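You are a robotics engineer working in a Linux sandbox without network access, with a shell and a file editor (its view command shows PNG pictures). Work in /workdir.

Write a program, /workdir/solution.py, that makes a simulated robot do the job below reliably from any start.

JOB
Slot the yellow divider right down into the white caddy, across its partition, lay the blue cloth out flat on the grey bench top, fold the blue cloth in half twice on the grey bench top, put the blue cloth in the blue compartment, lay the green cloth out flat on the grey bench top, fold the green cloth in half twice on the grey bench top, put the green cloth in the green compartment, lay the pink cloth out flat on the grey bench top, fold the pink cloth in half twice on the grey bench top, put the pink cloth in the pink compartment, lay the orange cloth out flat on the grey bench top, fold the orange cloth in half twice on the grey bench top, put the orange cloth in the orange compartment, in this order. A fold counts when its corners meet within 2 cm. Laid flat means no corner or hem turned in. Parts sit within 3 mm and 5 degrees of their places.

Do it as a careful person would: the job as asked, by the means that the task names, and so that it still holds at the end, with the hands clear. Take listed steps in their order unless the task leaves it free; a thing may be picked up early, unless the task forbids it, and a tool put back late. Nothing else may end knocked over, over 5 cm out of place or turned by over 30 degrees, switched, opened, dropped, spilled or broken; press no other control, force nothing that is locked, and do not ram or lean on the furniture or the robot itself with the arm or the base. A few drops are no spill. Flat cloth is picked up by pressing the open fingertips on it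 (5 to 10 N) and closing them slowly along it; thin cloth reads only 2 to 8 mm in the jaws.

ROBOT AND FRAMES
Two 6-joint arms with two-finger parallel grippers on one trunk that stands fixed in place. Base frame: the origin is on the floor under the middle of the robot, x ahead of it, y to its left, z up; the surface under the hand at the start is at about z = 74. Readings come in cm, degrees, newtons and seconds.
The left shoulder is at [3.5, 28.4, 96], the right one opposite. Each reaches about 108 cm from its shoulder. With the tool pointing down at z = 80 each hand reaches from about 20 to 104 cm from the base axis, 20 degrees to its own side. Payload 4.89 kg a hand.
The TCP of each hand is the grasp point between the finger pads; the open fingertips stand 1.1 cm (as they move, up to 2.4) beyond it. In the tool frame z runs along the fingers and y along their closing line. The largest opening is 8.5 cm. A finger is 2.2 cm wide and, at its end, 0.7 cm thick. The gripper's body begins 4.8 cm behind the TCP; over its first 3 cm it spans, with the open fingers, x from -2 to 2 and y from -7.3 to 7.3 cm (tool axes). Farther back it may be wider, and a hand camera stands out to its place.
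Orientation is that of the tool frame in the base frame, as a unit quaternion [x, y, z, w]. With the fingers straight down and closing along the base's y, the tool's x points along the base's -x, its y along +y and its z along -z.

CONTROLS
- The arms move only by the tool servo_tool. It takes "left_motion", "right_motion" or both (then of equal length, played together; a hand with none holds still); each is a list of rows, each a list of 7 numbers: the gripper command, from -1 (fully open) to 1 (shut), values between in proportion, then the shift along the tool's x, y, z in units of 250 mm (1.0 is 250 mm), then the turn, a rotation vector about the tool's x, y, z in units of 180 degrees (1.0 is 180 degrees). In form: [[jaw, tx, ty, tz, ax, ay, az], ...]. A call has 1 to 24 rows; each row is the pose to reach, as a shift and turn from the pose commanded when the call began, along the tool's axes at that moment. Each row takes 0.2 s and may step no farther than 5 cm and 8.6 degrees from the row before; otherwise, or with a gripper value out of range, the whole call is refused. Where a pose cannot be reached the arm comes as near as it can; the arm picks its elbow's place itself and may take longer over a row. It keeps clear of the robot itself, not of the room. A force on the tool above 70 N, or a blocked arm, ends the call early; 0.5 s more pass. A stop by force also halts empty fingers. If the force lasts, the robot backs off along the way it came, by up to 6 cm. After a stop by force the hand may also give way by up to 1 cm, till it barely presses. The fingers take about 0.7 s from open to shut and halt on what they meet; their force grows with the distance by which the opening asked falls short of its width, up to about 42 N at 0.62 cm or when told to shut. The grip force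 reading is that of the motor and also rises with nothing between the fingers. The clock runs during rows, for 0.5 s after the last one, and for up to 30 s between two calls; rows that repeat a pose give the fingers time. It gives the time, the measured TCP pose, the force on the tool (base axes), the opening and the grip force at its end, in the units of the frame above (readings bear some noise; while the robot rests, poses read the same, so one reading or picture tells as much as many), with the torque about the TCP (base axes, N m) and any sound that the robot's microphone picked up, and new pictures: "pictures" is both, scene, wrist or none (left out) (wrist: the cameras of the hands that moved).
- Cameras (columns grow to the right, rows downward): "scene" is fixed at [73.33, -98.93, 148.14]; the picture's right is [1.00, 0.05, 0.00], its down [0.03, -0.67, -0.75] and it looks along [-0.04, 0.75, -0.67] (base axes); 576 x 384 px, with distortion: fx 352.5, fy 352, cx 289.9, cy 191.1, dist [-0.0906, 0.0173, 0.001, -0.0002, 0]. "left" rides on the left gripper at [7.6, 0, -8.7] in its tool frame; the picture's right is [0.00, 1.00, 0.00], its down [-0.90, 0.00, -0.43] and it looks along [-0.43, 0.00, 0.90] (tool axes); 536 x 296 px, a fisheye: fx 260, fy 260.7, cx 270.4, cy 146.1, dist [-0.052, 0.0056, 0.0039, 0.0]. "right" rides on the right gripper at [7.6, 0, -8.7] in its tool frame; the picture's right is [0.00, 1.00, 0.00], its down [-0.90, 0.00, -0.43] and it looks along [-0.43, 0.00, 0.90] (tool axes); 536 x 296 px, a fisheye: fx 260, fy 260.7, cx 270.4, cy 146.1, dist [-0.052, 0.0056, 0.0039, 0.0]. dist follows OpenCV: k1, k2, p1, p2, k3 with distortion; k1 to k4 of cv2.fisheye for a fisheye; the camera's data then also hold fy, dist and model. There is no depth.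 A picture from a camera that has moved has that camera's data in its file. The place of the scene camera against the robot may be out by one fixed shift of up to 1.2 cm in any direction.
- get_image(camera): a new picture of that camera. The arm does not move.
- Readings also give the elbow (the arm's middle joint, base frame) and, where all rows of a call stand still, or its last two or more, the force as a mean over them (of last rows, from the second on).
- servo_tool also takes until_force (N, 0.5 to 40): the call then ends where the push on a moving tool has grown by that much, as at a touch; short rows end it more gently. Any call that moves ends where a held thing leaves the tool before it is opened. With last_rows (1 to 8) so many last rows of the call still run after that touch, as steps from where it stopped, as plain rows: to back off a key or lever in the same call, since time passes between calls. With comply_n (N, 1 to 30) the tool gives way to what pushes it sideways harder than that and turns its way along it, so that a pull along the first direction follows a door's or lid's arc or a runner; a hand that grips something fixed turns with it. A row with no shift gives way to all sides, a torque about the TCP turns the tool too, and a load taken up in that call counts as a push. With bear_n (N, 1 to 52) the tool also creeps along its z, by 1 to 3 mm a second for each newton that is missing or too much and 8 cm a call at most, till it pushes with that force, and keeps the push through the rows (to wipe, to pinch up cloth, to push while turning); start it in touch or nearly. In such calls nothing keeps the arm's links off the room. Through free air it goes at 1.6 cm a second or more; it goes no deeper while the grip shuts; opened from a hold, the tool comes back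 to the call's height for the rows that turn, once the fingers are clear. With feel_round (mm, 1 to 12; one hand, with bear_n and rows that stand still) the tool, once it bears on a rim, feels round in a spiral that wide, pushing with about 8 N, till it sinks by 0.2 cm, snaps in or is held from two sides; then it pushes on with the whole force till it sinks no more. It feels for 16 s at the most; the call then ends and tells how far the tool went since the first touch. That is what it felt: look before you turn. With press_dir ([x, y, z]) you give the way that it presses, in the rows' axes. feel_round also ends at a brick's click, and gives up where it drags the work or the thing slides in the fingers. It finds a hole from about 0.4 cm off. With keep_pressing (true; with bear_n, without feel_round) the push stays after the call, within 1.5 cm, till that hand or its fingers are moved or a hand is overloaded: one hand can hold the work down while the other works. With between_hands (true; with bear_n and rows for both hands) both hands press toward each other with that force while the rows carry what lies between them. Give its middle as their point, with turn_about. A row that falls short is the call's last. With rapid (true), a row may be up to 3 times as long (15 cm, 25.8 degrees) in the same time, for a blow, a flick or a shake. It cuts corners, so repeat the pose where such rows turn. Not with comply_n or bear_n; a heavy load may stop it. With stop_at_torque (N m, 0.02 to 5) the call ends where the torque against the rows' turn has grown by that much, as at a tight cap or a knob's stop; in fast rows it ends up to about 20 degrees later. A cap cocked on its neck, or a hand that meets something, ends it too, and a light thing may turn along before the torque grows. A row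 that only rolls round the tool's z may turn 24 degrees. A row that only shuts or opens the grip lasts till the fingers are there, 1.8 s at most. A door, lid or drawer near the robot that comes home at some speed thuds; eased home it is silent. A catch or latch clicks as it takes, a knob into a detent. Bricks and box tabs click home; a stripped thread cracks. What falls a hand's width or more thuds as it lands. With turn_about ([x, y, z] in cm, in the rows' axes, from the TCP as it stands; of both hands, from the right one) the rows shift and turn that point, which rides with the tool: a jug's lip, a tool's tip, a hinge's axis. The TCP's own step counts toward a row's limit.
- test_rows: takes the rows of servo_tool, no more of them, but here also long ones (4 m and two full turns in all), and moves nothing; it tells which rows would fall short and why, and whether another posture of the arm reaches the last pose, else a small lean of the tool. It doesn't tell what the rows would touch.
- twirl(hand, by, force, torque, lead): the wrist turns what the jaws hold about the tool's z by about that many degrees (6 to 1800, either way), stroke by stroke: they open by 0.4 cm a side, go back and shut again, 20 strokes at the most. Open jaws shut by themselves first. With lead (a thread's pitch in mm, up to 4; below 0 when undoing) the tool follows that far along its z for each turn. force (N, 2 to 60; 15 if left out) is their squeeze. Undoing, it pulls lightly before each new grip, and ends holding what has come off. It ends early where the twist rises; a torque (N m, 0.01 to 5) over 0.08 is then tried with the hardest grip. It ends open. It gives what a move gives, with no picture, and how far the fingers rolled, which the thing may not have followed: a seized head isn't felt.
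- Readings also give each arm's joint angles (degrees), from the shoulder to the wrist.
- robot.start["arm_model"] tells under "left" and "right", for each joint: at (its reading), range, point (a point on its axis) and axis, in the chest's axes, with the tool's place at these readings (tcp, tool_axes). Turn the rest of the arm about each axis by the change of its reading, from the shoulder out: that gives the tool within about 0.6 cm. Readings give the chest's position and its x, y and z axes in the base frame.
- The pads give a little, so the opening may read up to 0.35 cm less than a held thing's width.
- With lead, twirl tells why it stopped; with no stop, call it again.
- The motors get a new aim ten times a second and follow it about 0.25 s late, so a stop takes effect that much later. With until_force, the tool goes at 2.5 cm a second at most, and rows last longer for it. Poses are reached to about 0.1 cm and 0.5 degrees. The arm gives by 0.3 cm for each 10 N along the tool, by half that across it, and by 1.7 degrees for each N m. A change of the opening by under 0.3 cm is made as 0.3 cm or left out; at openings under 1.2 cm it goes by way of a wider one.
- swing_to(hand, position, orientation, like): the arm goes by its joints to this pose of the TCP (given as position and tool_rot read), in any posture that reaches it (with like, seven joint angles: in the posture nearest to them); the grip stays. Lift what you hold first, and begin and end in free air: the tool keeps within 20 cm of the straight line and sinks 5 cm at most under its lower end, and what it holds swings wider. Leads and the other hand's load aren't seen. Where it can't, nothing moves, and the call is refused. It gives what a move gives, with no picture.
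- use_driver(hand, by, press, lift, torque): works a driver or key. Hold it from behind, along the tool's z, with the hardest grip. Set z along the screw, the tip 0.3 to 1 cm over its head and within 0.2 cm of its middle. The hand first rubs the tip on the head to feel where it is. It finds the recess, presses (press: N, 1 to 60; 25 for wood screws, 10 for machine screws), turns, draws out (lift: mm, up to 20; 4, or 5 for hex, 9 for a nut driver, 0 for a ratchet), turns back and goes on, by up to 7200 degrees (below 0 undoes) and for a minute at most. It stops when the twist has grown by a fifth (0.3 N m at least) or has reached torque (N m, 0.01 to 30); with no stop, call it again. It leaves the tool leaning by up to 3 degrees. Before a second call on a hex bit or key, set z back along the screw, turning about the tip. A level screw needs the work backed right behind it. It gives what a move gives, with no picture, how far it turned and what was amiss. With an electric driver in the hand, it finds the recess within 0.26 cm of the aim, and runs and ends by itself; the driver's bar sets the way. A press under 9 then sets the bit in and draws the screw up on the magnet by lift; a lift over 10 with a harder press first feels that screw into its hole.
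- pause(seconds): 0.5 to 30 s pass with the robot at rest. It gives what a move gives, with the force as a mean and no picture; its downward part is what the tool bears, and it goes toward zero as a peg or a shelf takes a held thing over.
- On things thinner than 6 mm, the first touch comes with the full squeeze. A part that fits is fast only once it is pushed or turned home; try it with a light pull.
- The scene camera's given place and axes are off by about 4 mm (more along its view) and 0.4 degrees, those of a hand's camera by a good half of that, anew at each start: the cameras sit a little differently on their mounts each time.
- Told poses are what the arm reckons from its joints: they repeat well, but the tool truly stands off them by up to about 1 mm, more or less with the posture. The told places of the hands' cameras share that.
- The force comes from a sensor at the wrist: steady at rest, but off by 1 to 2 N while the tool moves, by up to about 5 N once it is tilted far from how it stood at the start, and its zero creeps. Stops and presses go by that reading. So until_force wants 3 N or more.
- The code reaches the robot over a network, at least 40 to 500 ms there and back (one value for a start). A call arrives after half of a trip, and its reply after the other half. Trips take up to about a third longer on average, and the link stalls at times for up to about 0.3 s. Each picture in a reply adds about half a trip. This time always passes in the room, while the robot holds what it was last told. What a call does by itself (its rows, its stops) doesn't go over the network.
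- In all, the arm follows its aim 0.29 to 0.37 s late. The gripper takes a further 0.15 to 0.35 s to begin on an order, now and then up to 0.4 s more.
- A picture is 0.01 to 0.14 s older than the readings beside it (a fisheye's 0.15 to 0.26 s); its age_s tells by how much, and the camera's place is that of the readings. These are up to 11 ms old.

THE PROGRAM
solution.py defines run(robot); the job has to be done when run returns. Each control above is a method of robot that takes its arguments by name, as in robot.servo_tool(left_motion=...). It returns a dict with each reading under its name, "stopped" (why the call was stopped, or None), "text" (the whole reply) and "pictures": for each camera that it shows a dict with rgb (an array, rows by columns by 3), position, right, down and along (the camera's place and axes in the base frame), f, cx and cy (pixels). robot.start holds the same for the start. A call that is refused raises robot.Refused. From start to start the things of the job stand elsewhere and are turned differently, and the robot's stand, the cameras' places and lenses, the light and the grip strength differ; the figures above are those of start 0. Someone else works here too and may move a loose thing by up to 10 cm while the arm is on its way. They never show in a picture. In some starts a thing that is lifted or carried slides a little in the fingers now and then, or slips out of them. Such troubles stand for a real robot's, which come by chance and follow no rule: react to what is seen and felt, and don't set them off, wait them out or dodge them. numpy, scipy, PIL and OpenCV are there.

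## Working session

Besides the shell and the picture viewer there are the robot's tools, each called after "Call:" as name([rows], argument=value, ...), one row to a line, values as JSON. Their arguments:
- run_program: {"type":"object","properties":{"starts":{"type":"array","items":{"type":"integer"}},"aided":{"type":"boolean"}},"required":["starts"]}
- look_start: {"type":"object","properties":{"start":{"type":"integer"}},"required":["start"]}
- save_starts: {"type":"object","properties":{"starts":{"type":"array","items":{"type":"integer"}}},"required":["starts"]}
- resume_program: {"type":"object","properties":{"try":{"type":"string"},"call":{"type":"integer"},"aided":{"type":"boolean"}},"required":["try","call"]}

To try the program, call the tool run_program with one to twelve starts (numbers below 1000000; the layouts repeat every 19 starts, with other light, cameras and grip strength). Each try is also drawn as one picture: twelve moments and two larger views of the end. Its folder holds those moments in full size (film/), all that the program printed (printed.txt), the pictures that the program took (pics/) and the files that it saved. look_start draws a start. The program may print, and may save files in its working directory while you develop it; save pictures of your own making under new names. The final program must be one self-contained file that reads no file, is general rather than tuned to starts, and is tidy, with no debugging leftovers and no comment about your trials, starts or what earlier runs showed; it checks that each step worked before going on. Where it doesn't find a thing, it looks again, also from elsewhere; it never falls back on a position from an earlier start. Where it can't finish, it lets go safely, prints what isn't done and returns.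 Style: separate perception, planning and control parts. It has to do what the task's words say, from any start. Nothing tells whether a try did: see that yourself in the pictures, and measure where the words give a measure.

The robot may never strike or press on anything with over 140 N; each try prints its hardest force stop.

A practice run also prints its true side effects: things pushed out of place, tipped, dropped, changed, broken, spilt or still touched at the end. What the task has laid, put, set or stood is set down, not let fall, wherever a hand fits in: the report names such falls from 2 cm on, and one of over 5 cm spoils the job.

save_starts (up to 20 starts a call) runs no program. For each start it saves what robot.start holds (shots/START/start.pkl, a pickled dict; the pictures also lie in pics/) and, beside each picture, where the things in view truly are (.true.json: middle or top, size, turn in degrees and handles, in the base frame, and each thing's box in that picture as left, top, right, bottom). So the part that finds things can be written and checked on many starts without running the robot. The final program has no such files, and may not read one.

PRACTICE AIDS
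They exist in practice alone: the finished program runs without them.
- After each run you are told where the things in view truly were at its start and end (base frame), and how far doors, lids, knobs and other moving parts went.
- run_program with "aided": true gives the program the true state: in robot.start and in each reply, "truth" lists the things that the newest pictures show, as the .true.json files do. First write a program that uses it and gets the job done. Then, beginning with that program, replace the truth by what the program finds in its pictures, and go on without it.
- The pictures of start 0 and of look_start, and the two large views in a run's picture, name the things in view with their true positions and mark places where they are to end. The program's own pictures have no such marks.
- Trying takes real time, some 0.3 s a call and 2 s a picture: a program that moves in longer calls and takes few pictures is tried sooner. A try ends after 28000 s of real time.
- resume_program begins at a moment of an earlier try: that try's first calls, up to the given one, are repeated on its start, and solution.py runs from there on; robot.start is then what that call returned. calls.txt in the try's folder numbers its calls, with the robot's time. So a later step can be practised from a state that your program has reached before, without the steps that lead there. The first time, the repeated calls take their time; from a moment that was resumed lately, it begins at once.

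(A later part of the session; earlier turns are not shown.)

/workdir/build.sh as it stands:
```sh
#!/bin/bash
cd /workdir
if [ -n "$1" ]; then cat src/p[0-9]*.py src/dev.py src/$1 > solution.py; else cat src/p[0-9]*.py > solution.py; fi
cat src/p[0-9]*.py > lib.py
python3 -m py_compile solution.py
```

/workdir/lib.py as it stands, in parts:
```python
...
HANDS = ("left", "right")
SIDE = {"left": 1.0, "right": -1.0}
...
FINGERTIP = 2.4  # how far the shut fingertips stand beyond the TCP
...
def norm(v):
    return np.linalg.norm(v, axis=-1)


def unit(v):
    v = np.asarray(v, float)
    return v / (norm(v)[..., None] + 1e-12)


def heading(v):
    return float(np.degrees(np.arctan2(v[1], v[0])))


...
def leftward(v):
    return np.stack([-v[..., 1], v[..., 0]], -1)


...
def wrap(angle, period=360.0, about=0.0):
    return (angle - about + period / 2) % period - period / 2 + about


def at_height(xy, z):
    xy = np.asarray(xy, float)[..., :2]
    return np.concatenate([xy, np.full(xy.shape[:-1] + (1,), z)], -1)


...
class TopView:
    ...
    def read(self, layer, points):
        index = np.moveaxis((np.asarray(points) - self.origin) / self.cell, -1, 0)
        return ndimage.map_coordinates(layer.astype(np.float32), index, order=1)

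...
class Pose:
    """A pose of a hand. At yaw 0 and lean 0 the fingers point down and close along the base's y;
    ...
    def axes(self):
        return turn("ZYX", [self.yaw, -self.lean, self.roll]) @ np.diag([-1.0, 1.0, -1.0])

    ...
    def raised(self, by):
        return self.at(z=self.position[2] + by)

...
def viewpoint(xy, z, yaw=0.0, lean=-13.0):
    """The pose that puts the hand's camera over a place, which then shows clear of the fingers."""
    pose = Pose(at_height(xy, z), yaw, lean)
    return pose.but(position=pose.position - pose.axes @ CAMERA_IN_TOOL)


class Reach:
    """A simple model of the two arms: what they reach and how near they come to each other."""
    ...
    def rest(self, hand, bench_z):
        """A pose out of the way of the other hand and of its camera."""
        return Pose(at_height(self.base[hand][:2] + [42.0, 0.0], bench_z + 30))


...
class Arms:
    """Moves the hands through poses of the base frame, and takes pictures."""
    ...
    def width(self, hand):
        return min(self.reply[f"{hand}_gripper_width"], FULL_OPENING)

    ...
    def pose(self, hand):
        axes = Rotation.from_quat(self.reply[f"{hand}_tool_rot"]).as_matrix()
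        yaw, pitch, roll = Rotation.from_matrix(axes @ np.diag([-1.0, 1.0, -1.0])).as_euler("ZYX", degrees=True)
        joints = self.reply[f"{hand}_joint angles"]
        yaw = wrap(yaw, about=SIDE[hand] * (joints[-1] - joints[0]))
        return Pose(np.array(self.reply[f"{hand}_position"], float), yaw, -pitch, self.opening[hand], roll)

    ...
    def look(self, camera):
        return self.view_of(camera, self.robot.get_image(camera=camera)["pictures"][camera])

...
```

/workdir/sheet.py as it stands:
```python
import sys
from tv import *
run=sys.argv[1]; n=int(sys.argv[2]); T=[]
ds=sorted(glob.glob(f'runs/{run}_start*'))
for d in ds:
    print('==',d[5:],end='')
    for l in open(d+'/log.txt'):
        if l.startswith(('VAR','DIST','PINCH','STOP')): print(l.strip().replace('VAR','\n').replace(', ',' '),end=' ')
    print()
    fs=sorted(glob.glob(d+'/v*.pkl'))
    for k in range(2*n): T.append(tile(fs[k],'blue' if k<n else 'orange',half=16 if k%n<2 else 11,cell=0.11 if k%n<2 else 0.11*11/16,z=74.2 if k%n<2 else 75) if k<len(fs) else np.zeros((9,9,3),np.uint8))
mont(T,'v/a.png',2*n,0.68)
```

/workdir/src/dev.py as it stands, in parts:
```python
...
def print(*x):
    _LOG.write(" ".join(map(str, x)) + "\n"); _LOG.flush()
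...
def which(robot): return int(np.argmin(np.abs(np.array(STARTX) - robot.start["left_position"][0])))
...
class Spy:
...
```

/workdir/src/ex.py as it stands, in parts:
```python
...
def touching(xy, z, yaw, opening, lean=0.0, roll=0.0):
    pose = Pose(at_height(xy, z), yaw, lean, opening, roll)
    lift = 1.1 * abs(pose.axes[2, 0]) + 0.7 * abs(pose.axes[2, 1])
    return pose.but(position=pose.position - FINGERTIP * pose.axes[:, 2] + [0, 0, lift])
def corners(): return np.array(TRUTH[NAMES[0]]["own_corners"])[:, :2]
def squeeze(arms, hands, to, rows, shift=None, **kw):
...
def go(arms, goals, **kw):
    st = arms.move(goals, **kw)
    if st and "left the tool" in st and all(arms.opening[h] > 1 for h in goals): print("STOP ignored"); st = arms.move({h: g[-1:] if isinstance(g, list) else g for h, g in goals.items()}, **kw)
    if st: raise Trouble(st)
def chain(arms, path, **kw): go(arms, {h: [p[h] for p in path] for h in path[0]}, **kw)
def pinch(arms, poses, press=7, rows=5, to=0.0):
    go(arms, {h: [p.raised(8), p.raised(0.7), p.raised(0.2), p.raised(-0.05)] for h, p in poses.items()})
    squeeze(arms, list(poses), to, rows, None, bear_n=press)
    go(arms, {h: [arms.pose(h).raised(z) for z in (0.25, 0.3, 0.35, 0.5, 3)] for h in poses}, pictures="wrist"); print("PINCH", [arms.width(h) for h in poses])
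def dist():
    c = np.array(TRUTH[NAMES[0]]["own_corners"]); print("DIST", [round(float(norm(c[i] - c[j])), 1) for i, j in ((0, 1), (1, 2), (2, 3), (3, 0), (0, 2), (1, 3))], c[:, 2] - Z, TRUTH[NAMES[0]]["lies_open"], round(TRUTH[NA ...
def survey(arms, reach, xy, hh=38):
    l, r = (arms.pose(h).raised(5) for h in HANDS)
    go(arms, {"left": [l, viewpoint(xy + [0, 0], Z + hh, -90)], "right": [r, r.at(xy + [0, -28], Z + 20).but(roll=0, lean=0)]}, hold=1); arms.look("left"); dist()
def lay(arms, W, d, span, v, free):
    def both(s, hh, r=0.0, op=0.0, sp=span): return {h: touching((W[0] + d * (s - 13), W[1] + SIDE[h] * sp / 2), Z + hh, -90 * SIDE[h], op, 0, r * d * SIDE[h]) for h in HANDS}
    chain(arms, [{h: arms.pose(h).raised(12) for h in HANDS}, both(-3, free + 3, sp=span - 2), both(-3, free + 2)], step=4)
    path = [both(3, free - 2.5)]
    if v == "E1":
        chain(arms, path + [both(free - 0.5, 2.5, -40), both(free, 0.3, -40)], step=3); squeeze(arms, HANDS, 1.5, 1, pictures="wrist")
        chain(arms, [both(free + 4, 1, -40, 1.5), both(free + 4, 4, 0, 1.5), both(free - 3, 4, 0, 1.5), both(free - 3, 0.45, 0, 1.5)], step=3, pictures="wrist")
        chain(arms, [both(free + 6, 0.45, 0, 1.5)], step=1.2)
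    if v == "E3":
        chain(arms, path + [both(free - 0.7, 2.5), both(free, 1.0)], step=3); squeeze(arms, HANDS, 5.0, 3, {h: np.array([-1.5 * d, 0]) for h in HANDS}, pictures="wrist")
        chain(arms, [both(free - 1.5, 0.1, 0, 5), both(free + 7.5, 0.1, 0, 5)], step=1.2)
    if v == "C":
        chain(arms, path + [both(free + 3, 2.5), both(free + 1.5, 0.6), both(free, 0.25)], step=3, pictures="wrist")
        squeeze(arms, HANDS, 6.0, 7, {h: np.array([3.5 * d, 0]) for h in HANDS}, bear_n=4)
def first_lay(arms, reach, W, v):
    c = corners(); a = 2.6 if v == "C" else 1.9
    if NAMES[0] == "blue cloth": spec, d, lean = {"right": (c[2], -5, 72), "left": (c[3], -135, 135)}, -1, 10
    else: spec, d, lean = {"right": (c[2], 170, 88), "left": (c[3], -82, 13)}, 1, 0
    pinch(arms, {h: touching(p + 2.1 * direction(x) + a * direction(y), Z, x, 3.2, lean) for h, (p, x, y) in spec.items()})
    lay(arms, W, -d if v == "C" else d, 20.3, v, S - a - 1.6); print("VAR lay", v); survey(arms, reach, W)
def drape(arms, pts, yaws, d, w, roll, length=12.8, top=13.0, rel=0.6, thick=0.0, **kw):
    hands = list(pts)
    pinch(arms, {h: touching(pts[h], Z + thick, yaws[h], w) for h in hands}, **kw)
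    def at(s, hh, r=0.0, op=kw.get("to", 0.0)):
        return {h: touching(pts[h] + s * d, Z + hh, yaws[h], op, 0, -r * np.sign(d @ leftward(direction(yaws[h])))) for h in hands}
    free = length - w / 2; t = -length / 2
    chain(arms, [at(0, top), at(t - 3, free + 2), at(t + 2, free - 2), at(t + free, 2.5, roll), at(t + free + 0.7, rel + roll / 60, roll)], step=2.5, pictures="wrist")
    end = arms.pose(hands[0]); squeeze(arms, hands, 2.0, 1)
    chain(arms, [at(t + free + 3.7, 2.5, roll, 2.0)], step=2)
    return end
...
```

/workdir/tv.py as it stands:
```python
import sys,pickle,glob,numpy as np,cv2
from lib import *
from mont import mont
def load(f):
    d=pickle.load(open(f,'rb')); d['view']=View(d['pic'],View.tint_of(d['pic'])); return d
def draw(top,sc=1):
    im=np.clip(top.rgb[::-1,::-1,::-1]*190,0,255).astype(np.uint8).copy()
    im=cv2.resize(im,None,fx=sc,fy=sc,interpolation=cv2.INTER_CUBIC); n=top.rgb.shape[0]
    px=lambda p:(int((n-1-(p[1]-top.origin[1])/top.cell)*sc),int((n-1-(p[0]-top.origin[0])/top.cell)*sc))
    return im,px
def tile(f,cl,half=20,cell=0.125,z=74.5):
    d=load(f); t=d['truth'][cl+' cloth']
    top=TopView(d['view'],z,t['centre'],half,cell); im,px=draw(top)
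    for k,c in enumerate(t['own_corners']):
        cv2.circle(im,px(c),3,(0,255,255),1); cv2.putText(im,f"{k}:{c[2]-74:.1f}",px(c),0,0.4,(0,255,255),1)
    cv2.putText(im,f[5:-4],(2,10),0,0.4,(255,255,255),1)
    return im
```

View /workdir/v/a.png

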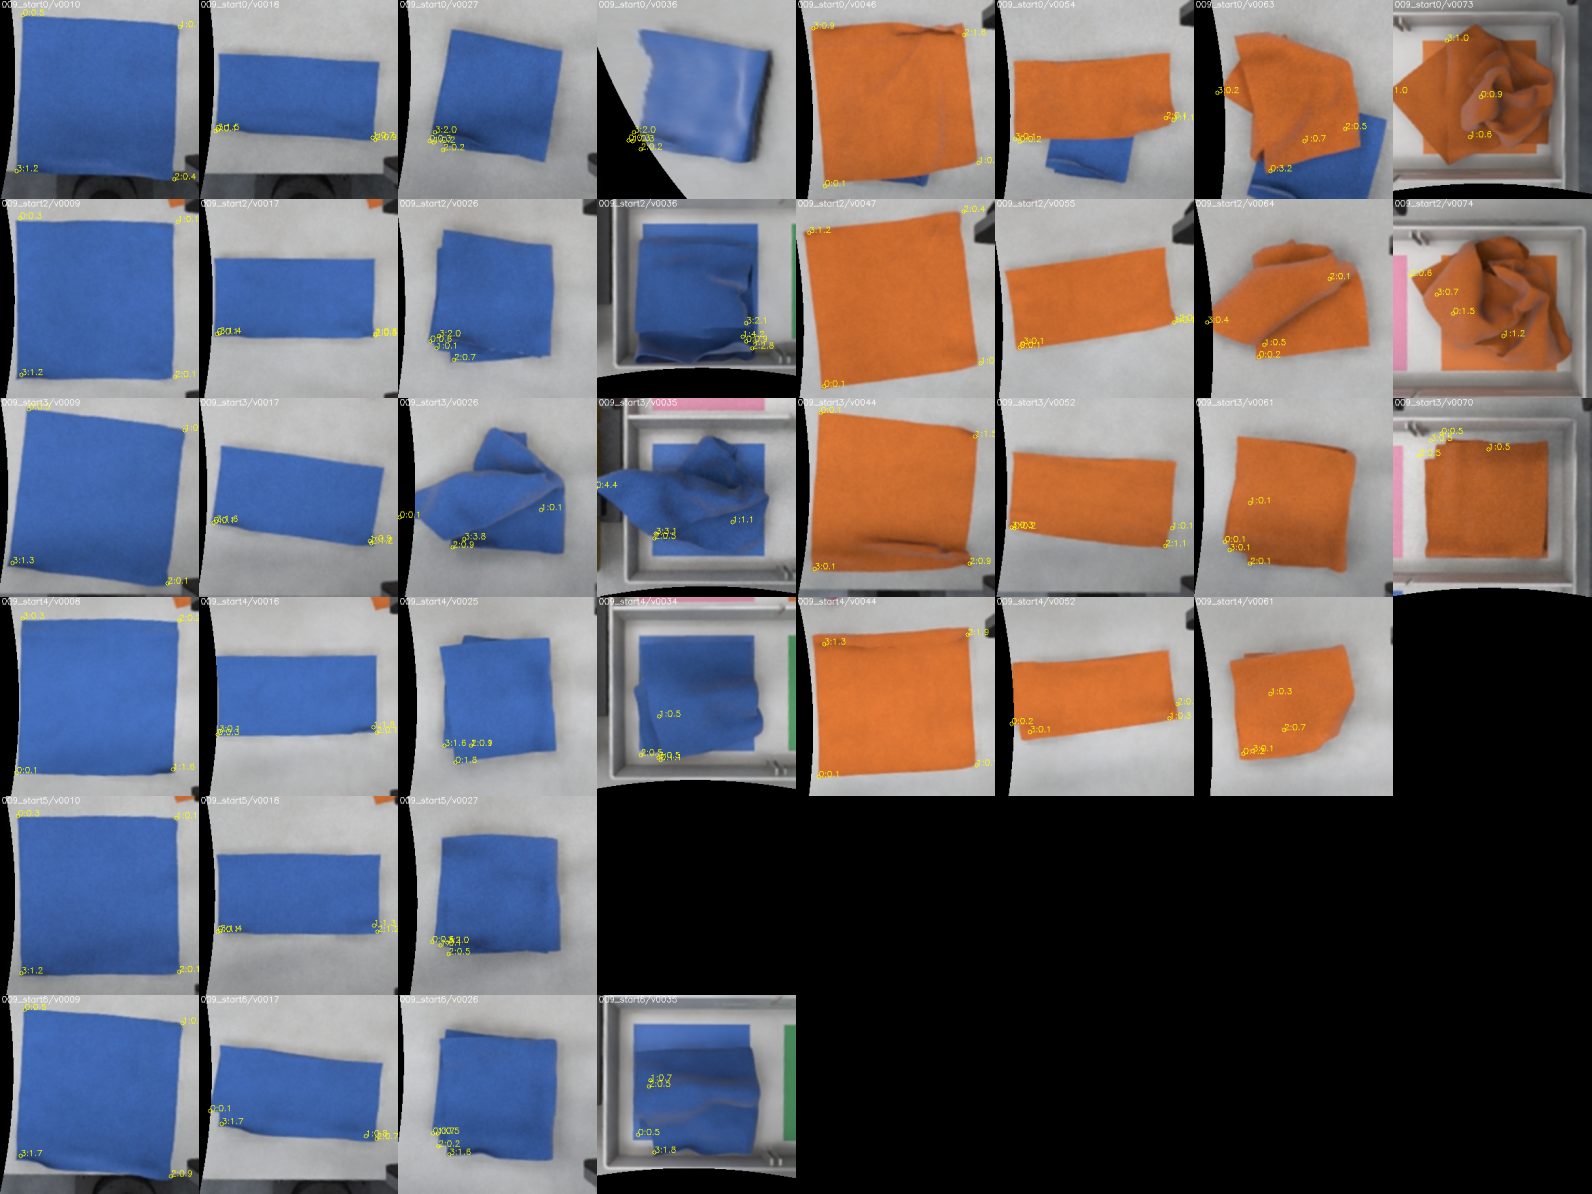

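```bash
cd /workdir && tail -3 runs/009_start6/log.txt | cut -c1-200
python3 - <<'EOF'
s=open('src/ex.py').read()
s=s[:s.index('def drape(')]
s=s.replace('''both(free + 4, 4, 0, 1.5), both(free - 3, 4, 0, 1.5), both(free - 3, 0.45, 0, 1.5)], step=3, pictures="wrist")''','''both(free + 4, 4, -20, 1.5), both(free - 3, 4, 0, 1.5), both(free - 3, 0.45, 0, 1.5)], step=3)''').replace(', 1, pictures="wrist")',', 1)')
s+='''
def iron(arms, reach, W, mode):
    c = corners(); o = np.argsort(c[:, 0]); m = c.mean(0)
    for pair in (c[o[:2]], c[o[2:]]):
        pair = dict(zip(HANDS, pair[np.argsort(-pair[:, 1])]))
        def at(s, hh): return {h: touching(p + s * unit(m - p), Z + hh, wrap(heading(m - p), 180, -90 * SIDE[h]), 0.0) for h, p in pair.items()}
        chain(arms, [at(4.5, 5), at(4.5, 0.6), at(4.0, 0.5), at(2.5, 0.5), at(1.0, 0.5), at(0.8, 0.5), at(0.8, -0.15)], hold=mode)
        chain(arms, [at(0.8, 5)])
    print("VAR iron", mode); survey(arms, reach, W)
def drape(arms, pts, yaws, d, w, roll, lean=0, drag=8, length=12.8, rel=0.6, thick=0.0, **kw):
    hands = list(pts)
    pinch(arms, {h: touching(pts[h], Z + thick, yaws[h], w, lean) for h in hands}, **kw)
    def at(s, hh, r=0.0, op=0.0):
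        out = {}
        for h in hands:
            p = touching(pts[h] + s * d, Z + hh, yaws[h], op, lean); tip = p.position + FINGERTIP * p.axes[:, 2]
            R = Rotation.from_rotvec(r * at_height(leftward(d), 0), degrees=True).as_matrix() @ p.axes
            y, pi, ro = Rotation.from_matrix(R @ np.diag([-1., 1, -1])).as_euler("ZYX", degrees=True)
            out[h] = Pose(tip - FINGERTIP * R[:, 2], wrap(y, about=yaws[h]), -pi, op, ro)
        return out
    free = length - w / 2; t = -length / 2
    chain(arms, [at(0, 8), at(t / 2 - 1, free + 1.5), at(t - drag, free + 1.5), at(t - drag + 3, free - 1.5), at(t, free - 3.5)], step=2.5, pictures="wrist")
    chain(arms, [at(t + free - 1, 3, roll), at(t + free + 0.7, rel + roll / 40, roll)], step=2.5, pictures="wrist")
    squeeze(arms, hands, 2.4, 1)
    chain(arms, [at(t + free + 1 + roll / 12, 4.5 - roll / 25, roll, 2.4)], step=2, pictures="wrist")
    return t + free + 0.7
def fold1(arms, reach, W):
    c = corners(); o = np.argsort(-c[:, 1]); a, b = c[o[:2]].mean(0), c[o[2:]].mean(0); u = unit(b - a)
    drape(arms, {"left": a + 2 * u, "right": b - 2 * u}, {"left": heading(u), "right": heading(-u)}, leftward(u), 3.4, 35, drag=5, rel=0.7)
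    print("VAR fold1"); survey(arms, reach, W)
    c = corners(); a, b = c[o[:2]].mean(0), c[o[2:]].mean(0); u = unit(b - a)
    return (a + b) / 2, u, leftward(u)
'''
s=s.replace('''print("VAR lay", v); survey(arms, reach, W)''','''print("VAR lay", v); go(arms, {h: arms.pose(h).raised(5) for h in HANDS}, pictures="scene"); dist()''')
s=s.replace("norm(c[i] - c[j])","norm(c[i, :2] - c[j, :2])")
open('src/ex.py','w').write(s)
EOF
cat > src/e9.py <<'EOF'
def one(arms, reach, W, colour, hold, nh, w, roll, carry, cw):
    NAMES[0] = colour + " cloth"; h = "right"
    first_lay(arms, reach, W, "E1"); iron(arms, reach, W, hold)
    m, u, f = fold1(arms, reach, W); yaw = heading(f); p = m + 6.2 * f
    if nh == 1:
        go(arms, {"left": reach.rest("left", Z)}); pts, yaws = {h: p}, {h: yaw}
    else:
        pts, yaws = {"left": p + 4 * f, "right": p - 4 * f}, {"left": yaw - 180, "right": yaw}
    end = drape(arms, pts, yaws, u, w, roll, lean=15 * (nh - 1), rel=0.9, thick=0.3 - 0.014 * w * w, rows=int(w * 1.4))
    print("VAR fold2", nh, w, roll); survey(arms, reach, W, 28)
    go(arms, {"left": reach.rest("left", Z)})
    goal = np.array(TRUTH[colour + " compartment"]["top"][:2]); F = Z + 0.4
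    if carry == "R":
        def g(s, hh, op): return touching(p + s * u, Z + hh + op / 2 * np.sin(np.radians(cw)), yaw, op, 0, cw)
        go(arms, {h: [g(end + 3, 8, 4), g(end + 3, 0.15, 4), g(end + 2, 0.15, 4), g(end + 0.7, 0.15, 4)]}, pictures="wrist")
        go(arms, {h: [g(end + 0.3, 0.15, 3), g(end, 0.15, 2), g(end, 0.4, 1.4), g(end, 0.8, 0)]}, hold=2, pictures="wrist"); free = 12.8 - w / 2
        d = np.array([1.0 if colour == "blue" else -1.0, 0]); y2 = heading(leftward(d))
        def at(s, hh): return {h: touching(goal + s * d, F + hh, y2, 0.0)}
        chain(arms, [{h: touching(p - 2 * u, Z + 12, yaw, 0)}, {h: touching(p - 2 * u, Z + 19, yaw, 0)}], step=2.5, pictures="both"); print("PINCH", arms.width(h)); dist()
        chain(arms, [at(-12, 19), at(-12, free + 1.5), at(free - 8, 4), at(free - 6, 1.2)], step=2.5, pictures="wrist")
        squeeze(arms, [h], 2.4, 1)
    else:
        q = np.array(TRUTH[NAMES[0]]["centre"][:2]); off = {"P": 2.5, "C": 0.5, "X": 0}[carry]
        pinch(arms, {h: touching(q + off * u, Z + 0.7 - 0.014 * cw * cw, yaw + (0 if carry == "X" else 90), cw)}, 7, int(cw * 1.4))
        def at(hh): return {h: touching(goal + [0, -off], F + hh, 90, 0)}
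        chain(arms, [{h: arms.pose(h).raised(10)}], step=2.5, pictures="both"); print("PINCH", arms.width(h)); dist()
        chain(arms, [at(13), at(1.0)], step=2.5, pictures="wrist"); squeeze(arms, [h], cw + 0.5, 8, bear_n=4)
    go(arms, {h: [arms.pose(h).raised(8), viewpoint(goal, Z + 28)]}, hold=1); arms.look(h); print("VAR carry", carry, cw); dist()
def run(robot):
    robot = Spy(robot); arms = Arms(robot); reach = Reach(robot.start); s = which(robot)
    plan = {0: [(0, 2, 6, 0, "R", 30), (5, 1, 6.5, 45, "C", 6)], 3: [(5, 2, 7, 45, "C", 7), (0, 2, 5, 10, "R", 35)],
            2: [(0, 1, 7, 45, "C", 5), (5, 2, 6, 45, "X", 6)], 4: [(5, 2, 5, 45, "P", 6), (0, 1, 4, 0, "R", 30)],
            5: [(0, 1, 5.5, 0, "R", 30), (5, 2, 4, 45, "C", 8)], 1: [(5, 2, 6, 45, "X", 7), (0, 2, 7, 20, "R", 40)]}[s]
    W = np.array(TRUTH["grey bench top"]["top"][:2]) + [-10, 15.5]
    for colour, args in zip(("blue", "orange"), plan):
        try: one(arms, reach, W, colour, *args)
        except Trouble as t: print("VAR TROUBLE", t); return
EOF
cat src/ex.py src/e9.py > src/e.py; ./build.sh e.py
```

```text
  #40 297s t=140.0 first_lay>lay>chain | l [43.43, 22.88, 100.6] F[0.6, -0.2, -0.6] w0.24 g26.1 | r [43.56, 2.55, 100.75] F[0.9, 0.0, 0.2] w0.24 g25.7
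  #41 308s t=143.6 first_lay>lay>chain | l [69.64, 22.72, 78.76] F[-1.1, 0.7, 0.0] w0.24 g25.5 | r [69.26, 2.37, 78.86] F[-0.7, -0.1, 0.9] w0.24 g25.3
VAR TROUBLE a hand fell short of its goal
```

Call:
run_program(starts=[0,1,2,3,4,5], aided=true)

```text
start 0: the program ran to its end; ended at 166 s after 50 calls; force stops 0; side effects: cloth orange is still touched; picture: runs/010_start0/film.png
truly, at the start (base frame, cm): yellow divider middle [64.0, -21.0, 77.2], turned -90.0 degrees; blue cloth middle [54.8, 20.2, 75.8], its own corners [[59.8, 21.9, 74.1], [52.1, 24.3, 74.1], [45.1, 11.2, 74.3], [65.0, 14.9, 74.1]], 36% lying open; grey bench top top [70.0, -12.7, 74.0], turned -90.0 degrees; blue compartment top [55.6, -33.6, 74.4], turned -90.0 degrees; green cloth middle [74.4, 30.7, 75.7], its own corners [[78.0, 31.1, 74.1], [74.8, 24.8, 74.1], [80.7, 28.3, 77.3], [77.4, 41.4, 74.1]], 24% lying open; green compartment top [55.6, -50.4, 74.4], turned -90.0 degrees; pink cloth middle [86.8, 13.5, 75.4], its own corners [[82.6, 21.9, 74.1], [83.2, 12.2, 74.1], [92.4, 2.2, 74.1], [97.4, 11.3, 74.5]], 29% lying open; pink compartment top [72.4, -33.6, 74.4], turned -90.0 degrees; orange cloth middle [86.2, -12.5, 75.5], its own corners [[84.2, -3.5, 74.1], [90.4, -11.4, 74.1], [91.0, -22.7, 74.5], [74.4, -9.6, 74.1]], 38% lying open; orange compartment top [72.4, -50.4, 74.4], turned -90.0 degrees; white cloth caddy middle [64.0, -42.0, 76.0], turned -90.0 degrees; divider stand middle [64.0, -21.0, 75.1], turned -90.0 degrees
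truly, at the end (base frame, cm): yellow divider middle [64.0, -21.0, 77.2], turned -90.0 degrees; blue cloth middle [55.2, -33.7, 74.9], its own corners [[48.8, -39.8, 75.2], [49.0, -39.2, 75.1], [49.2, -39.1, 74.8], [50.0, -40.3, 76.3]], 26% lying open; grey bench top top [70.0, -12.7, 74.0], turned -90.0 degrees; blue compartment top [55.6, -33.6, 74.4], turned -90.0 degrees; green cloth middle [74.4, 30.7, 75.7], its own corners [[78.0, 31.1, 74.1], [74.8, 24.8, 74.1], [80.7, 28.3, 77.3], [77.4, 41.4, 74.1]], 24% lying open; green compartment top [55.6, -50.4, 74.4], turned -90.0 degrees; pink cloth middle [86.8, 13.5, 75.4], its own corners [[82.6, 21.9, 74.1], [83.2, 12.2, 74.1], [92.4, 2.2, 74.1], [97.4, 11.3, 74.5]], 29% lying open; pink compartment top [72.4, -33.6, 74.4], turned -90.0 degrees; orange cloth middle [59.7, 2.4, 74.2], its own corners [[46.0, 14.4, 74.1], [50.9, -9.8, 74.1], [71.8, -9.4, 76.4], [70.3, 15.2, 75.5]], 94% lying open; orange compartment top [72.4, -50.4, 74.4], turned -90.0 degrees; divider stand middle [64.0, -21.0, 75.1], turned -90.0 degrees; white cloth caddy middle [64.0, -42.0, 76.0], turned -90.0 degrees

start 1: the program ran to its end; ended at 84 s after 28 calls; force stops 0; side effects: cloth blue is still touched; picture: runs/010_start1/film.png
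truly, at the start (base frame, cm): yellow divider middle [64.0, -16.0, 77.2], turned -90.0 degrees; blue cloth middle [54.7, 25.2, 75.8], its own corners [[59.8, 26.9, 74.1], [52.1, 29.4, 74.1], [45.1, 16.2, 74.3], [65.0, 19.9, 74.1]], 36% lying open; grey bench top top [70.0, -7.7, 74.0], turned -90.0 degrees; blue compartment top [55.6, -28.6, 74.4], turned -90.0 degrees; green cloth middle [74.1, 36.4, 75.7], its own corners [[77.2, 35.9, 74.1], [71.4, 27.7, 76.2], [79.7, 33.1, 78.0], [76.8, 47.7, 74.1]], 25% lying open; green compartment top [55.6, -45.4, 74.4], turned -90.0 degrees; pink cloth middle [90.0, 17.8, 75.4], its own corners [[85.2, 23.8, 74.1], [84.4, 16.1, 74.1], [97.6, 8.2, 74.1], [98.3, 11.3, 74.2]], 26% lying open; pink compartment top [72.4, -28.6, 74.4], turned -90.0 degrees; orange cloth middle [86.2, -7.5, 75.5], its own corners [[84.2, 1.6, 74.1], [90.4, -6.4, 74.1], [91.0, -17.7, 74.5], [74.4, -4.6, 74.1]], 38% lying open; orange compartment top [72.4, -45.4, 74.4], turned -90.0 degrees; white cloth caddy middle [64.0, -37.0, 76.0], turned -90.0 degrees; divider stand middle [64.0, -16.0, 75.1], turned -90.0 degrees
truly, at the end (base frame, cm): yellow divider middle [64.0, -16.0, 77.2], turned -90.0 degrees; blue cloth middle [56.9, 22.6, 81.2], its own corners [[51.0, 24.0, 74.9], [51.8, 23.0, 75.1], [51.0, 22.8, 75.5], [51.5, 26.1, 76.1]], 7% lying open; grey bench top top [70.0, -7.7, 74.0], turned -90.0 degrees; green cloth middle [74.1, 36.4, 75.7], its own corners [[77.2, 35.9, 74.1], [71.4, 27.7, 76.2], [79.7, 33.1, 78.0], [76.8, 47.7, 74.1]], 25% lying open; green compartment top [55.6, -45.4, 74.4], turned -90.0 degrees; pink cloth middle [90.0, 17.8, 75.4], its own corners [[85.2, 23.8, 74.1], [84.4, 16.1, 74.1], [97.6, 8.2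, 74.1], [98.3, 11.3, 74.2]], 26% lying open; pink compartment top [72.4, -28.6, 74.4], turned -90.0 degrees; orange cloth middle [86.2, -7.5, 75.5], its own corners [[84.2, 1.6, 74.1], [90.4, -6.4, 74.1], [91.0, -17.7, 74.5], [74.4, -4.6, 74.1]], 38% lying open; orange compartment top [72.4, -45.4, 74.4], turned -90.0 degrees; divider stand middle [64.0, -16.0, 75.1], turned -90.0 degrees

start 2: the program ran to its end; ended at 215 s after 73 calls; force stops 0; side effects: cloth orange is still touched; picture: runs/010_start2/film.png
truly, at the start (base frame, cm): yellow divider middle [59.0, -21.0, 77.2], turned -90.0 degrees; blue cloth middle [49.7, 20.2, 75.8], its own corners [[54.8, 21.9, 74.1], [47.1, 24.4, 74.1], [40.1, 11.2, 74.3], [60.0, 14.9, 74.1]], 36% lying open; grey bench top top [65.0, -12.7, 74.0], turned -90.0 degrees; blue compartment top [50.6, -33.6, 74.4], turned -90.0 degrees; green cloth middle [69.5, 30.8, 75.8], its own corners [[71.8, 30.5, 74.1], [69.8, 24.2, 74.3], [74.8, 31.1, 78.0], [73.5, 40.8, 74.1]], 22% lying open; green compartment top [50.6, -50.4, 74.4], turned -90.0 degrees; pink cloth middle [82.7, 11.2, 75.4], its own corners [[78.9, 18.1, 74.1], [79.5, 10.3, 74.1], [89.2, -0.2, 74.1], [80.2, 9.2, 75.0]], 22% lying open; pink compartment top [67.4, -33.6, 74.4], turned -90.0 degrees; orange cloth middle [81.2, -12.5, 75.5], its own corners [[79.2, -3.4, 74.1], [85.4, -11.4, 74.1], [86.0, -22.7, 74.5], [69.4, -9.6, 74.1]], 38% lying open; orange compartment top [67.4, -50.4, 74.4], turned -90.0 degrees; white cloth caddy middle [59.0, -42.0, 76.0], turned -90.0 degrees; divider stand middle [59.0, -21.0, 75.1], turned -90.0 degrees
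truly, at the end (base frame, cm): yellow divider middle [59.0, -21.0, 77.2], turned -90.0 degrees; blue cloth middle [50.4, -33.3, 75.1], its own corners [[45.9, -25.8, 74.5], [46.8, -27.8, 74.5], [48.9, -28.1, 74.5], [45.6, -26.9, 76.2]], 25% lying open; grey bench top top [65.0, -12.7, 74.0], turned -90.0 degrees; green cloth middle [69.5, 30.8, 75.8], its own corners [[71.8, 30.5, 74.1], [69.8, 24.2, 74.3], [74.8, 31.1, 78.0], [73.5, 40.8, 74.1]], 22% lying open; pink cloth middle [82.7, 11.2, 75.4], its own corners [[78.9, 18.1, 74.1], [79.5, 10.3, 74.1], [89.2, -0.2, 74.1], [80.2, 9.2, 75.0]], 22% lying open; orange cloth middle [60.1, 2.3, 75.2], its own corners [[52.3, 6.5, 74.6], [53.1, 5.1, 74.1], [53.6, 7.0, 74.1], [52.7, 6.5, 74.1]], 23% lying open; orange compartment top [67.4, -50.4, 74.4], turned -90.0 degrees; divider stand middle [59.0, -21.0, 75.1], turned -90.0 degrees; white cloth caddy middle [59.0, -42.0, 76.0], turned -90.0 degrees

start 3: the program ran to its end; ended at 229 s after 71 calls; force stops 0; side effects: cloth orange is still touched; picture: runs/010_start3/film.png
truly, at the start (base frame, cm): yellow divider middle [49.0, -21.0, 77.2], turned -90.0 degrees; blue cloth middle [39.7, 20.2, 75.8], its own corners [[44.8, 21.9, 74.1], [37.1, 24.3, 74.1], [30.1, 11.2, 74.3], [50.0, 14.9, 74.1]], 36% lying open; grey bench top top [55.0, -12.7, 74.0], turned -90.0 degrees; blue compartment top [40.6, -33.6, 74.4], turned -90.0 degrees; green cloth middle [60.5, 28.4, 75.6], its own corners [[64.4, 20.8, 74.1], [68.2, 32.6, 75.7], [51.0, 37.6, 74.1], [49.9, 19.9, 76.7]], 46% lying open; green compartment top [40.6, -50.4, 74.4], turned -90.0 degrees; pink cloth middle [67.0, 11.4, 75.5], its own corners [[63.3, 19.5, 74.1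], [63.6, 12.1, 74.1], [72.3, -0.1, 74.1], [75.3, 4.7, 74.8]], 24% lying open; pink compartment top [57.4, -33.6, 74.4], turned -90.0 degrees; orange cloth middle [71.2, -12.5, 75.5], its own corners [[69.2, -3.4, 74.1], [75.4, -11.4, 74.1], [76.0, -22.7, 74.5], [59.4, -9.6, 74.1]], 38% lying open; orange compartment top [57.4, -50.4, 74.4], turned -90.0 degrees; white cloth caddy middle [49.0, -42.0, 76.0], turned -90.0 degrees; divider stand middle [49.0, -21.0, 75.1], turned -90.0 degrees
truly, at the end (base frame, cm): yellow divider middle [49.0, -21.0, 77.2], turned -90.0 degrees; blue cloth middle [41.7, -33.6, 75.5], its own corners [[37.2, -27.3, 74.6], [38.1, -27.7, 74.5], [39.8, -28.5, 74.5], [36.5, -28.1, 76.4]], 21% lying open; grey bench top top [55.0, -12.7, 74.0], turned -90.0 degrees; blue compartment top [40.6, -33.6, 74.4], turned -90.0 degrees; green cloth middle [60.5, 28.3, 75.5], its own corners [[64.4, 20.5, 74.1], [68.2, 32.6, 75.7], [50.9, 37.7, 74.1], [49.5, 18.7, 74.2]], 50% lying open; green compartment top [40.6, -50.4, 74.4], turned -90.0 degrees; pink cloth middle [67.3, 11.4, 75.4], its own corners [[63.4, 19.3, 74.1], [64.5, 11.9, 74.1], [72.3, -0.1, 74.1], [75.5, 4.4, 74.6]], 25% lying open; pink compartment top [57.4, -33.6, 74.4], turned -90.0 degrees; orange cloth middle [51.9, 18.4, 81.5], its own corners [[48.4, 20.2, 74.5], [47.2, 16.9, 77.7], [46.3, 19.7, 74.3], [44.2, 19.2, 77.4]], 10% lying open; orange compartment top [57.4, -50.4, 74.4], turned -90.0 degrees; divider stand middle [49.0, -21.0, 75.1], turned -90.0 degrees

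start 4: the program ran to its end; ended at 266 s after 86 calls; force stops 0; side effects: none; picture: runs/010_start4/film.png
truly, at the start (base frame, cm): yellow divider middle [54.0, -21.0, 77.2], turned -90.0 degrees; blue cloth middle [44.8, 20.2, 75.8], its own corners [[49.8, 21.9, 74.1], [42.1, 24.3, 74.1], [35.1, 11.2, 74.3], [55.0, 14.9, 74.1]], 36% lying open; grey bench top top [60.0, -12.7, 74.0], turned -90.0 degrees; blue compartment top [45.6, -33.6, 74.4], turned -90.0 degrees; green cloth middle [64.0, 30.6, 75.8], its own corners [[67.1, 31.2, 74.1], [64.9, 24.2, 74.1], [69.5, 27.4, 77.5], [69.0, 39.3, 74.1]], 23% lying open; green compartment top [45.6, -50.4, 74.4], turned -90.0 degrees; pink cloth middle [78.2, 12.8, 75.4], its own corners [[73.9, 19.4, 74.1], [71.7, 11.4, 74.1], [84.6, 2.1, 74.1], [87.1, 7.4, 74.5]], 29% lying open; pink compartment top [62.4, -33.6, 74.4], turned -90.0 degrees; orange cloth middle [76.2, -12.5, 75.5], its own corners [[74.2, -3.5, 74.1], [80.4, -11.4, 74.1], [81.0, -22.7, 74.5], [64.4, -9.6, 74.1]], 38% lying open; orange compartment top [62.4, -50.4, 74.4], turned -90.0 degrees; divider stand middle [54.0, -21.0, 75.1], turned -90.0 degrees; white cloth caddy middle [54.0, -42.0, 76.0], turned -90.0 degrees
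truly, at the end (base frame, cm): yellow divider middle [54.0, -21.0, 77.2], turned -90.0 degrees; blue cloth middle [45.9, -33.8, 75.4], its own corners [[41.3, -26.2, 74.5], [43.7, -27.6, 74.5], [43.4, -29.8, 74.5], [39.8, -28.3, 75.2]], 26% lying open; grey bench top top [60.0, -12.7, 74.0], turned -90.0 degrees; blue compartment top [45.6, -33.6, 74.4], turned -90.0 degrees; green cloth middle [64.0, 30.6, 75.8], its own corners [[67.1, 31.2, 74.1], [64.9, 24.2, 74.1], [69.5, 27.4, 77.5], [69.0, 39.3, 74.1]], 23% lying open; green compartment top [45.6, -50.4, 74.4], turned -90.0 degrees; pink cloth middle [78.2, 12.8, 75.4], its own corners [[73.9, 19.4, 74.1], [71.7, 11.4, 74.1], [84.6, 2.1, 74.1], [87.1, 7.4, 74.5]], 29% lying open; pink compartment top [62.4, -33.6, 74.4], turned -90.0 degrees; orange cloth middle [62.0, -50.3, 74.9], its own corners [[68.7, -44.3, 74.9], [67.1, -43.9, 74.8], [68.1, -44.2, 74.5], [68.6, -45.4, 74.5]], 26% lying open; orange compartment top [62.4, -50.4, 74.4], turned -90.0 degrees; white cloth caddy middle [54.0, -42.0, 76.0], turned -90.0 degrees; divider stand middle [54.0, -21.0, 75.1], turned -90.0 degrees

start 5: the program ran to its end; ended at 234 s after 73 calls; force stops 0; side effects: cloth orange is still touched; picture: runs/010_start5/film.png
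truly, at the start (base frame, cm): yellow divider middle [59.0, -21.0, 77.2], turned -90.0 degrees; blue cloth middle [49.8, 20.2, 75.8], its own corners [[54.8, 21.9, 74.1], [47.1, 24.3, 74.1], [40.1, 11.2, 74.3], [60.0, 14.9, 74.1]], 36% lying open; grey bench top top [65.0, -12.7, 74.0], turned -90.0 degrees; blue compartment top [50.6, -33.6, 74.4], turned -90.0 degrees; green cloth middle [68.7, 31.3, 75.6], its own corners [[72.4, 31.1, 74.1], [70.9, 25.6, 75.1], [74.0, 28.1, 77.6], [72.6, 41.5, 74.1]], 23% lying open; green compartment top [50.6, -50.4, 74.4], turned -90.0 degrees; pink cloth middle [82.3, 12.7, 75.6], its own corners [[77.6, 19.2, 74.1], [76.0, 10.8, 74.1], [89.5, 2.1, 74.1], [92.6, 12.0, 74.4]], 28% lying open; pink compartment top [67.4, -33.6, 74.4], turned -90.0 degrees; orange cloth middle [81.2, -12.5, 75.5], its own corners [[79.2, -3.5, 74.1], [85.4, -11.4, 74.1], [86.0, -22.7, 74.5], [69.4, -9.6, 74.1]], 38% lying open; orange compartment top [67.4, -50.4, 74.4], turned -90.0 degrees; divider stand middle [59.0, -21.0, 75.1], turned -90.0 degrees; white cloth caddy middle [59.0, -42.0, 76.0], turned -90.0 degrees
truly, at the end (base frame, cm): yellow divider middle [59.0, -21.0, 77.2], turned -90.0 degrees; blue cloth middle [50.7, -33.6, 74.9], its own corners [[43.7, -39.7, 74.5], [44.6, -38.6, 74.6], [44.7, -39.1, 74.6], [44.3, -39.3, 76.0]], 27% lying open; grey bench top top [65.0, -12.7, 74.0], turned -90.0 degrees; blue compartment top [50.6, -33.6, 74.4], turned -90.0 degrees; green cloth middle [68.7, 31.3, 75.6], its own corners [[72.4, 31.1, 74.1], [70.9, 25.6, 75.1], [74.0, 28.1, 77.6], [72.6, 41.5, 74.1]], 23% lying open; green compartment top [50.6, -50.4, 74.4], turned -90.0 degrees; pink cloth middle [82.3, 12.7,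 75.6], its own corners [[77.6, 19.2, 74.1], [76.0, 10.8, 74.1], [89.5, 2.1, 74.1], [92.6, 12.0, 74.4]], 28% lying open; pink compartment top [67.4, -33.6, 74.4], turned -90.0 degrees; orange cloth middle [59.3, 3.3, 75.2], its own corners [[55.1, 8.7, 74.8], [54.7, 7.2, 74.4], [49.7, 6.6, 74.6], [53.4, 8.5, 74.1]], 27% lying open; orange compartment top [67.4, -50.4, 74.4], turned -90.0 degrees; divider stand middle [59.0, -21.0, 75.1], turned -90.0 degrees; white cloth caddy middle [59.0, -42.0, 76.0], turned -90.0 degrees
```

```bash
cd /workdir; python3 sheet.py 010 4
```

```text
== 010_start0PINCH [0.16 0.2] 
 lay E1 DIST [25.5 24.9 25.3 25.3 36.2 35.3] [0.3 0.1 0.1 1.2] 0.99 1.2 
 iron 0 DIST [25.6 25.1 25.4 25.5 36.3 35.5] [ 0.3  0.1 -0.1  1.1] 1.0 1.1 PINCH [0.2 0.2] 
 fold1 DIST [25.5 0.4 25.5 0.3 25.7 25.2] [0.1 0.5 0.7 1.3] 0.51 1.4 PINCH [0.44 0.44] 
 fold2 2 6 0 DIST [1.6 1.1 2.3 0.6 2.7 1.3] [0.7 0.6 0.8 2. ] 0.26 2.0 PINCH 0.24 DIST [1.7 0.1 3.9 2.1 1.7 3.8] [6.9 6.7 6.8 8.9] 0.08 20.8 
 carry R 30 DIST [0.6 0.2 1.4 1.3 0.8 1.5] [1.2 1.1 0.8 2.3] 0.26 2.7 PINCH [0.24 0.24] 
 TROUBLE a hand fell short of its goal 
== 010_start1PINCH [0.2 0.23] 
 lay E1 DIST [25.6 25.0 25.2 25.4 36.1 35.5] [0.4 0.1 0.1 1.1] 0.99 1.3 
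 iron 5 DIST [25.4 25.0 25.4 25.2 36.1 35.4] [0.4 0.1 0.1 1.3] 0.99 1.4 PINCH [0.2 0.2] 
 fold1 DIST [25.5 0.4 25.3 0.3 25.6 25.2] [0.1 0.5 0.7 1.4] 0.5 1.6 PINCH [0.43 0.55] 
 TROUBLE a hand fell short of its goal 
== 010_start2PINCH [0.2 0.23] 
 lay E1 DIST [25.4 24.9 25.4 25.3 36.1 35.3] [0.4 0.1 0.1 1.2] 0.99 1.3 
 iron 0 DIST [25.4 25.1 25.6 25.6 36.1 35.7] [0.3 0.1 0.1 1. ] 1.0 1.1 PINCH [0.23 0.23] 
 fold1 DIST [25.5 0.5 25.4 0.3 25.7 25.2] [0.1 0.5 0.8 1.3] 0.51 1.4 PINCH [0.35] 
 fold2 1 7 45 DIST [2.5 0.4 1.9 1.4 2.9 1.6] [0.1 0.7 0.6 2. ] 0.28 2.0 PINCH [0.51] PINCH 0.51 DIST [1.9 0.3 2.3 3.5 2.2 2.3] [10.9  8.6  7.8 12.7] 0.12 15.4 
 carry C 5 DIST [2.2 2.1 3.5 1.1 3.8 1.5] [0.5 0.5 0.5 2.2] 0.25 2.5 PINCH [0.23 0.23] 
 lay E1 DIST [25.6 24.5 24.6 24.5 36.1 34.0] [0.1 0.1 0.1 6.1] 0.97 6.1 
 iron 5 DIST [25.6 24.8 25.7 25.5 36.3 35.6] [0.1 0.1 0.1 1. ] 1.0 1.1 PINCH [0.23 0.23] 
 fold1 DIST [25.6 0.6 25.7 0.4 26.0 25.2] [0.2 0.1 0.2 0.1] 0.51 1.2 PINCH [0.51 0.35] 
 TROUBLE a hand fell short of its goal 
== 010_start3PINCH [0.2 0.25] 
 lay E1 DIST [25.5 24.8 25.5 25.2 36.1 35.3] [0.5 0.1 0.1 1.3] 0.99 1.3 
 iron 5 DIST [25.4 25.2 25.7 25.2 36.2 35.6] [0.8 0.1 0.1 1.1] 1.0 1.1 PINCH [0.2 0.25] 
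 fold1 DIST [25.4 1.4 25.2 0.3 25.5 25.1] [0.1 1.3 2.4 1.4] 0.51 2.5 PINCH [0.35 0.85] 
 fold2 2 7 45 DIST [1.0 1.1 0.4 1.0 1.3 1.1] [0.2 0.1 0.4 2. ] 0.27 2.2 PINCH [0.65] PINCH 0.65 DIST [0.9 0.6 2.2 1.9 0.8 2.7] [ 9.8 10.4  9.  10.4] 0.11 15.9 
 carry C 7 DIST [1.0 1.9 3.3 1.1 2.9 1.6] [0.6 0.5 0.5 2.4] 0.21 4.9 PINCH [0.25 0.25] 
 lay E1 DIST [25.6 25.0 25.4 20.5 36.1 31.9] [0.1 0.1 0.3 0.7] 0.92 2.5 
 iron 0 DIST [25.6 25.3 25.3 20.5 36.1 32.2] [0.1 0.1 0.5 0.6] 0.92 2.6 PINCH [0.25 0.25] 
 fold1 DIST [25.4 3.1 25.3 4.0 28.4 22.2] [0.2 0.2 0.6 0.1] 0.55 2.1 PINCH [0.4 0.45] 
 TROUBLE a hand fell short of its goal 
== 010_start4PINCH [0.2 0.24] 
 lay E1 DIST [25.5 24.8 24.7 24.6 36.1 34.3] [0.3 0.1 0.1 6. ] 0.97 6.0 
 iron 5 DIST [25.5 25.0 25.5 25.4 36.2 35.5] [ 0.3  0.1 -0.1  1.2] 0.99 1.3 PINCH [0.24 0.24] 
 fold1 DIST [25.4 0.4 25.5 0.3 25.8 25.1] [0.1 0.5 0.7 1.3] 0.51 1.5 PINCH [0.4 0.96] 
 fold2 2 5 45 DIST [0.7 1.9 0.3 2.7 2.5 2.2] [0.1 0.1 0.4 1.8] 0.28 2.6 PINCH [0.68] PINCH 0.68 DIST [0.6 2.3 2.4 3.0 2.8 3.0] [7.6 7.6 6.5 9.3] 0.12 15.8 
 carry P 6 DIST [2.8 2.2 3.9 2.6 4.2 4.0] [0.5 0.5 0.5 1.2] 0.26 3.1 PINCH [0.24 0.24] 
 lay E1 DIST [25.5 25.0 25.0 25.4 36.3 35.0] [0.1 0.1 0.1 0.9] 0.98 1.2 
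 iron 0 DIST [25.6 25.3 25.0 25.6 36.3 35.4] [0.1 0.1 0.1 0.5] 0.99 0.8 PINCH [0.2 0.24] 
 fold1 DIST [25.4 0.6 25.5 0.6 26.0 25.0] [0.2 0.2 0.2 0.1] 0.51 1.0 PINCH [0.24] 
 fold2 1 4 0 DIST [2.6 2.0 0.6 1.8 2.0 2.5] [0.6 0.7 0.8 0.1] 0.26 2.9 PINCH 0.28 DIST [2.5 0.8 1.4 2.4 1.7 1.5] [7.7 8.3 7.8 7.2] 0.09 20.6 
 carry R 30 DIST [1.6 1.0 1.3 1.1 0.6 2.1] [0.9 0.8 0.5 0.5] 0.26 2.8 
== 010_start5PINCH [0.24 0.24] 
 lay E1 DIST [25.5 24.7 25.4 25.3 36.2 35.1] [0.5 0.1 0.1 1.3] 0.99 1.3 
 iron 0 DIST [25.5 25.0 25.7 25.5 36.3 35.6] [0.4 0.1 0.1 1. ] 1.0 1.1 PINCH [0.24 0.24] 
 fold1 DIST [25.5 0.7 25.6 0.5 26.0 25.0] [0.1 0.7 0.7 1.1] 0.51 1.3 PINCH [0.45] 
 fold2 1 5.5 0 DIST [1.6 0.5 1.0 0.7 1.5 0.9] [0.1 0.3 0.2 1.5] 0.27 2.5 PINCH 0.32 DIST [2.4 1.7 3.4 2.2 1.6 3.0] [7.9 7.9 7.7 8.6] 0.09 20.8 
 carry R 30 DIST [1.4 0.5 0.4 0.7 1.2 0.8] [0.5 0.6 0.6 2. ] 0.27 2.6 PINCH [0.24 0.24] 
 lay E1 DIST [25.5 20.2 24.7 21.2 33.0 32.1] [0.1 0.1 1.  1. ] 0.89 1.3 
 iron 5 DIST [25.7 20.5 25.0 21.4 33.1 32.6] [0.1 0.1 0.9 1. ] 0.9 1.3 PINCH [0.21 0.24] 
 fold1 DIST [25.4 0.4 25.6 2.1 25.8 25.2] [0.3 0.5 0.1 0.1] 0.52 1.3 PINCH [0.77 0.38] 
 TROUBLE a hand fell short of its goal 
```

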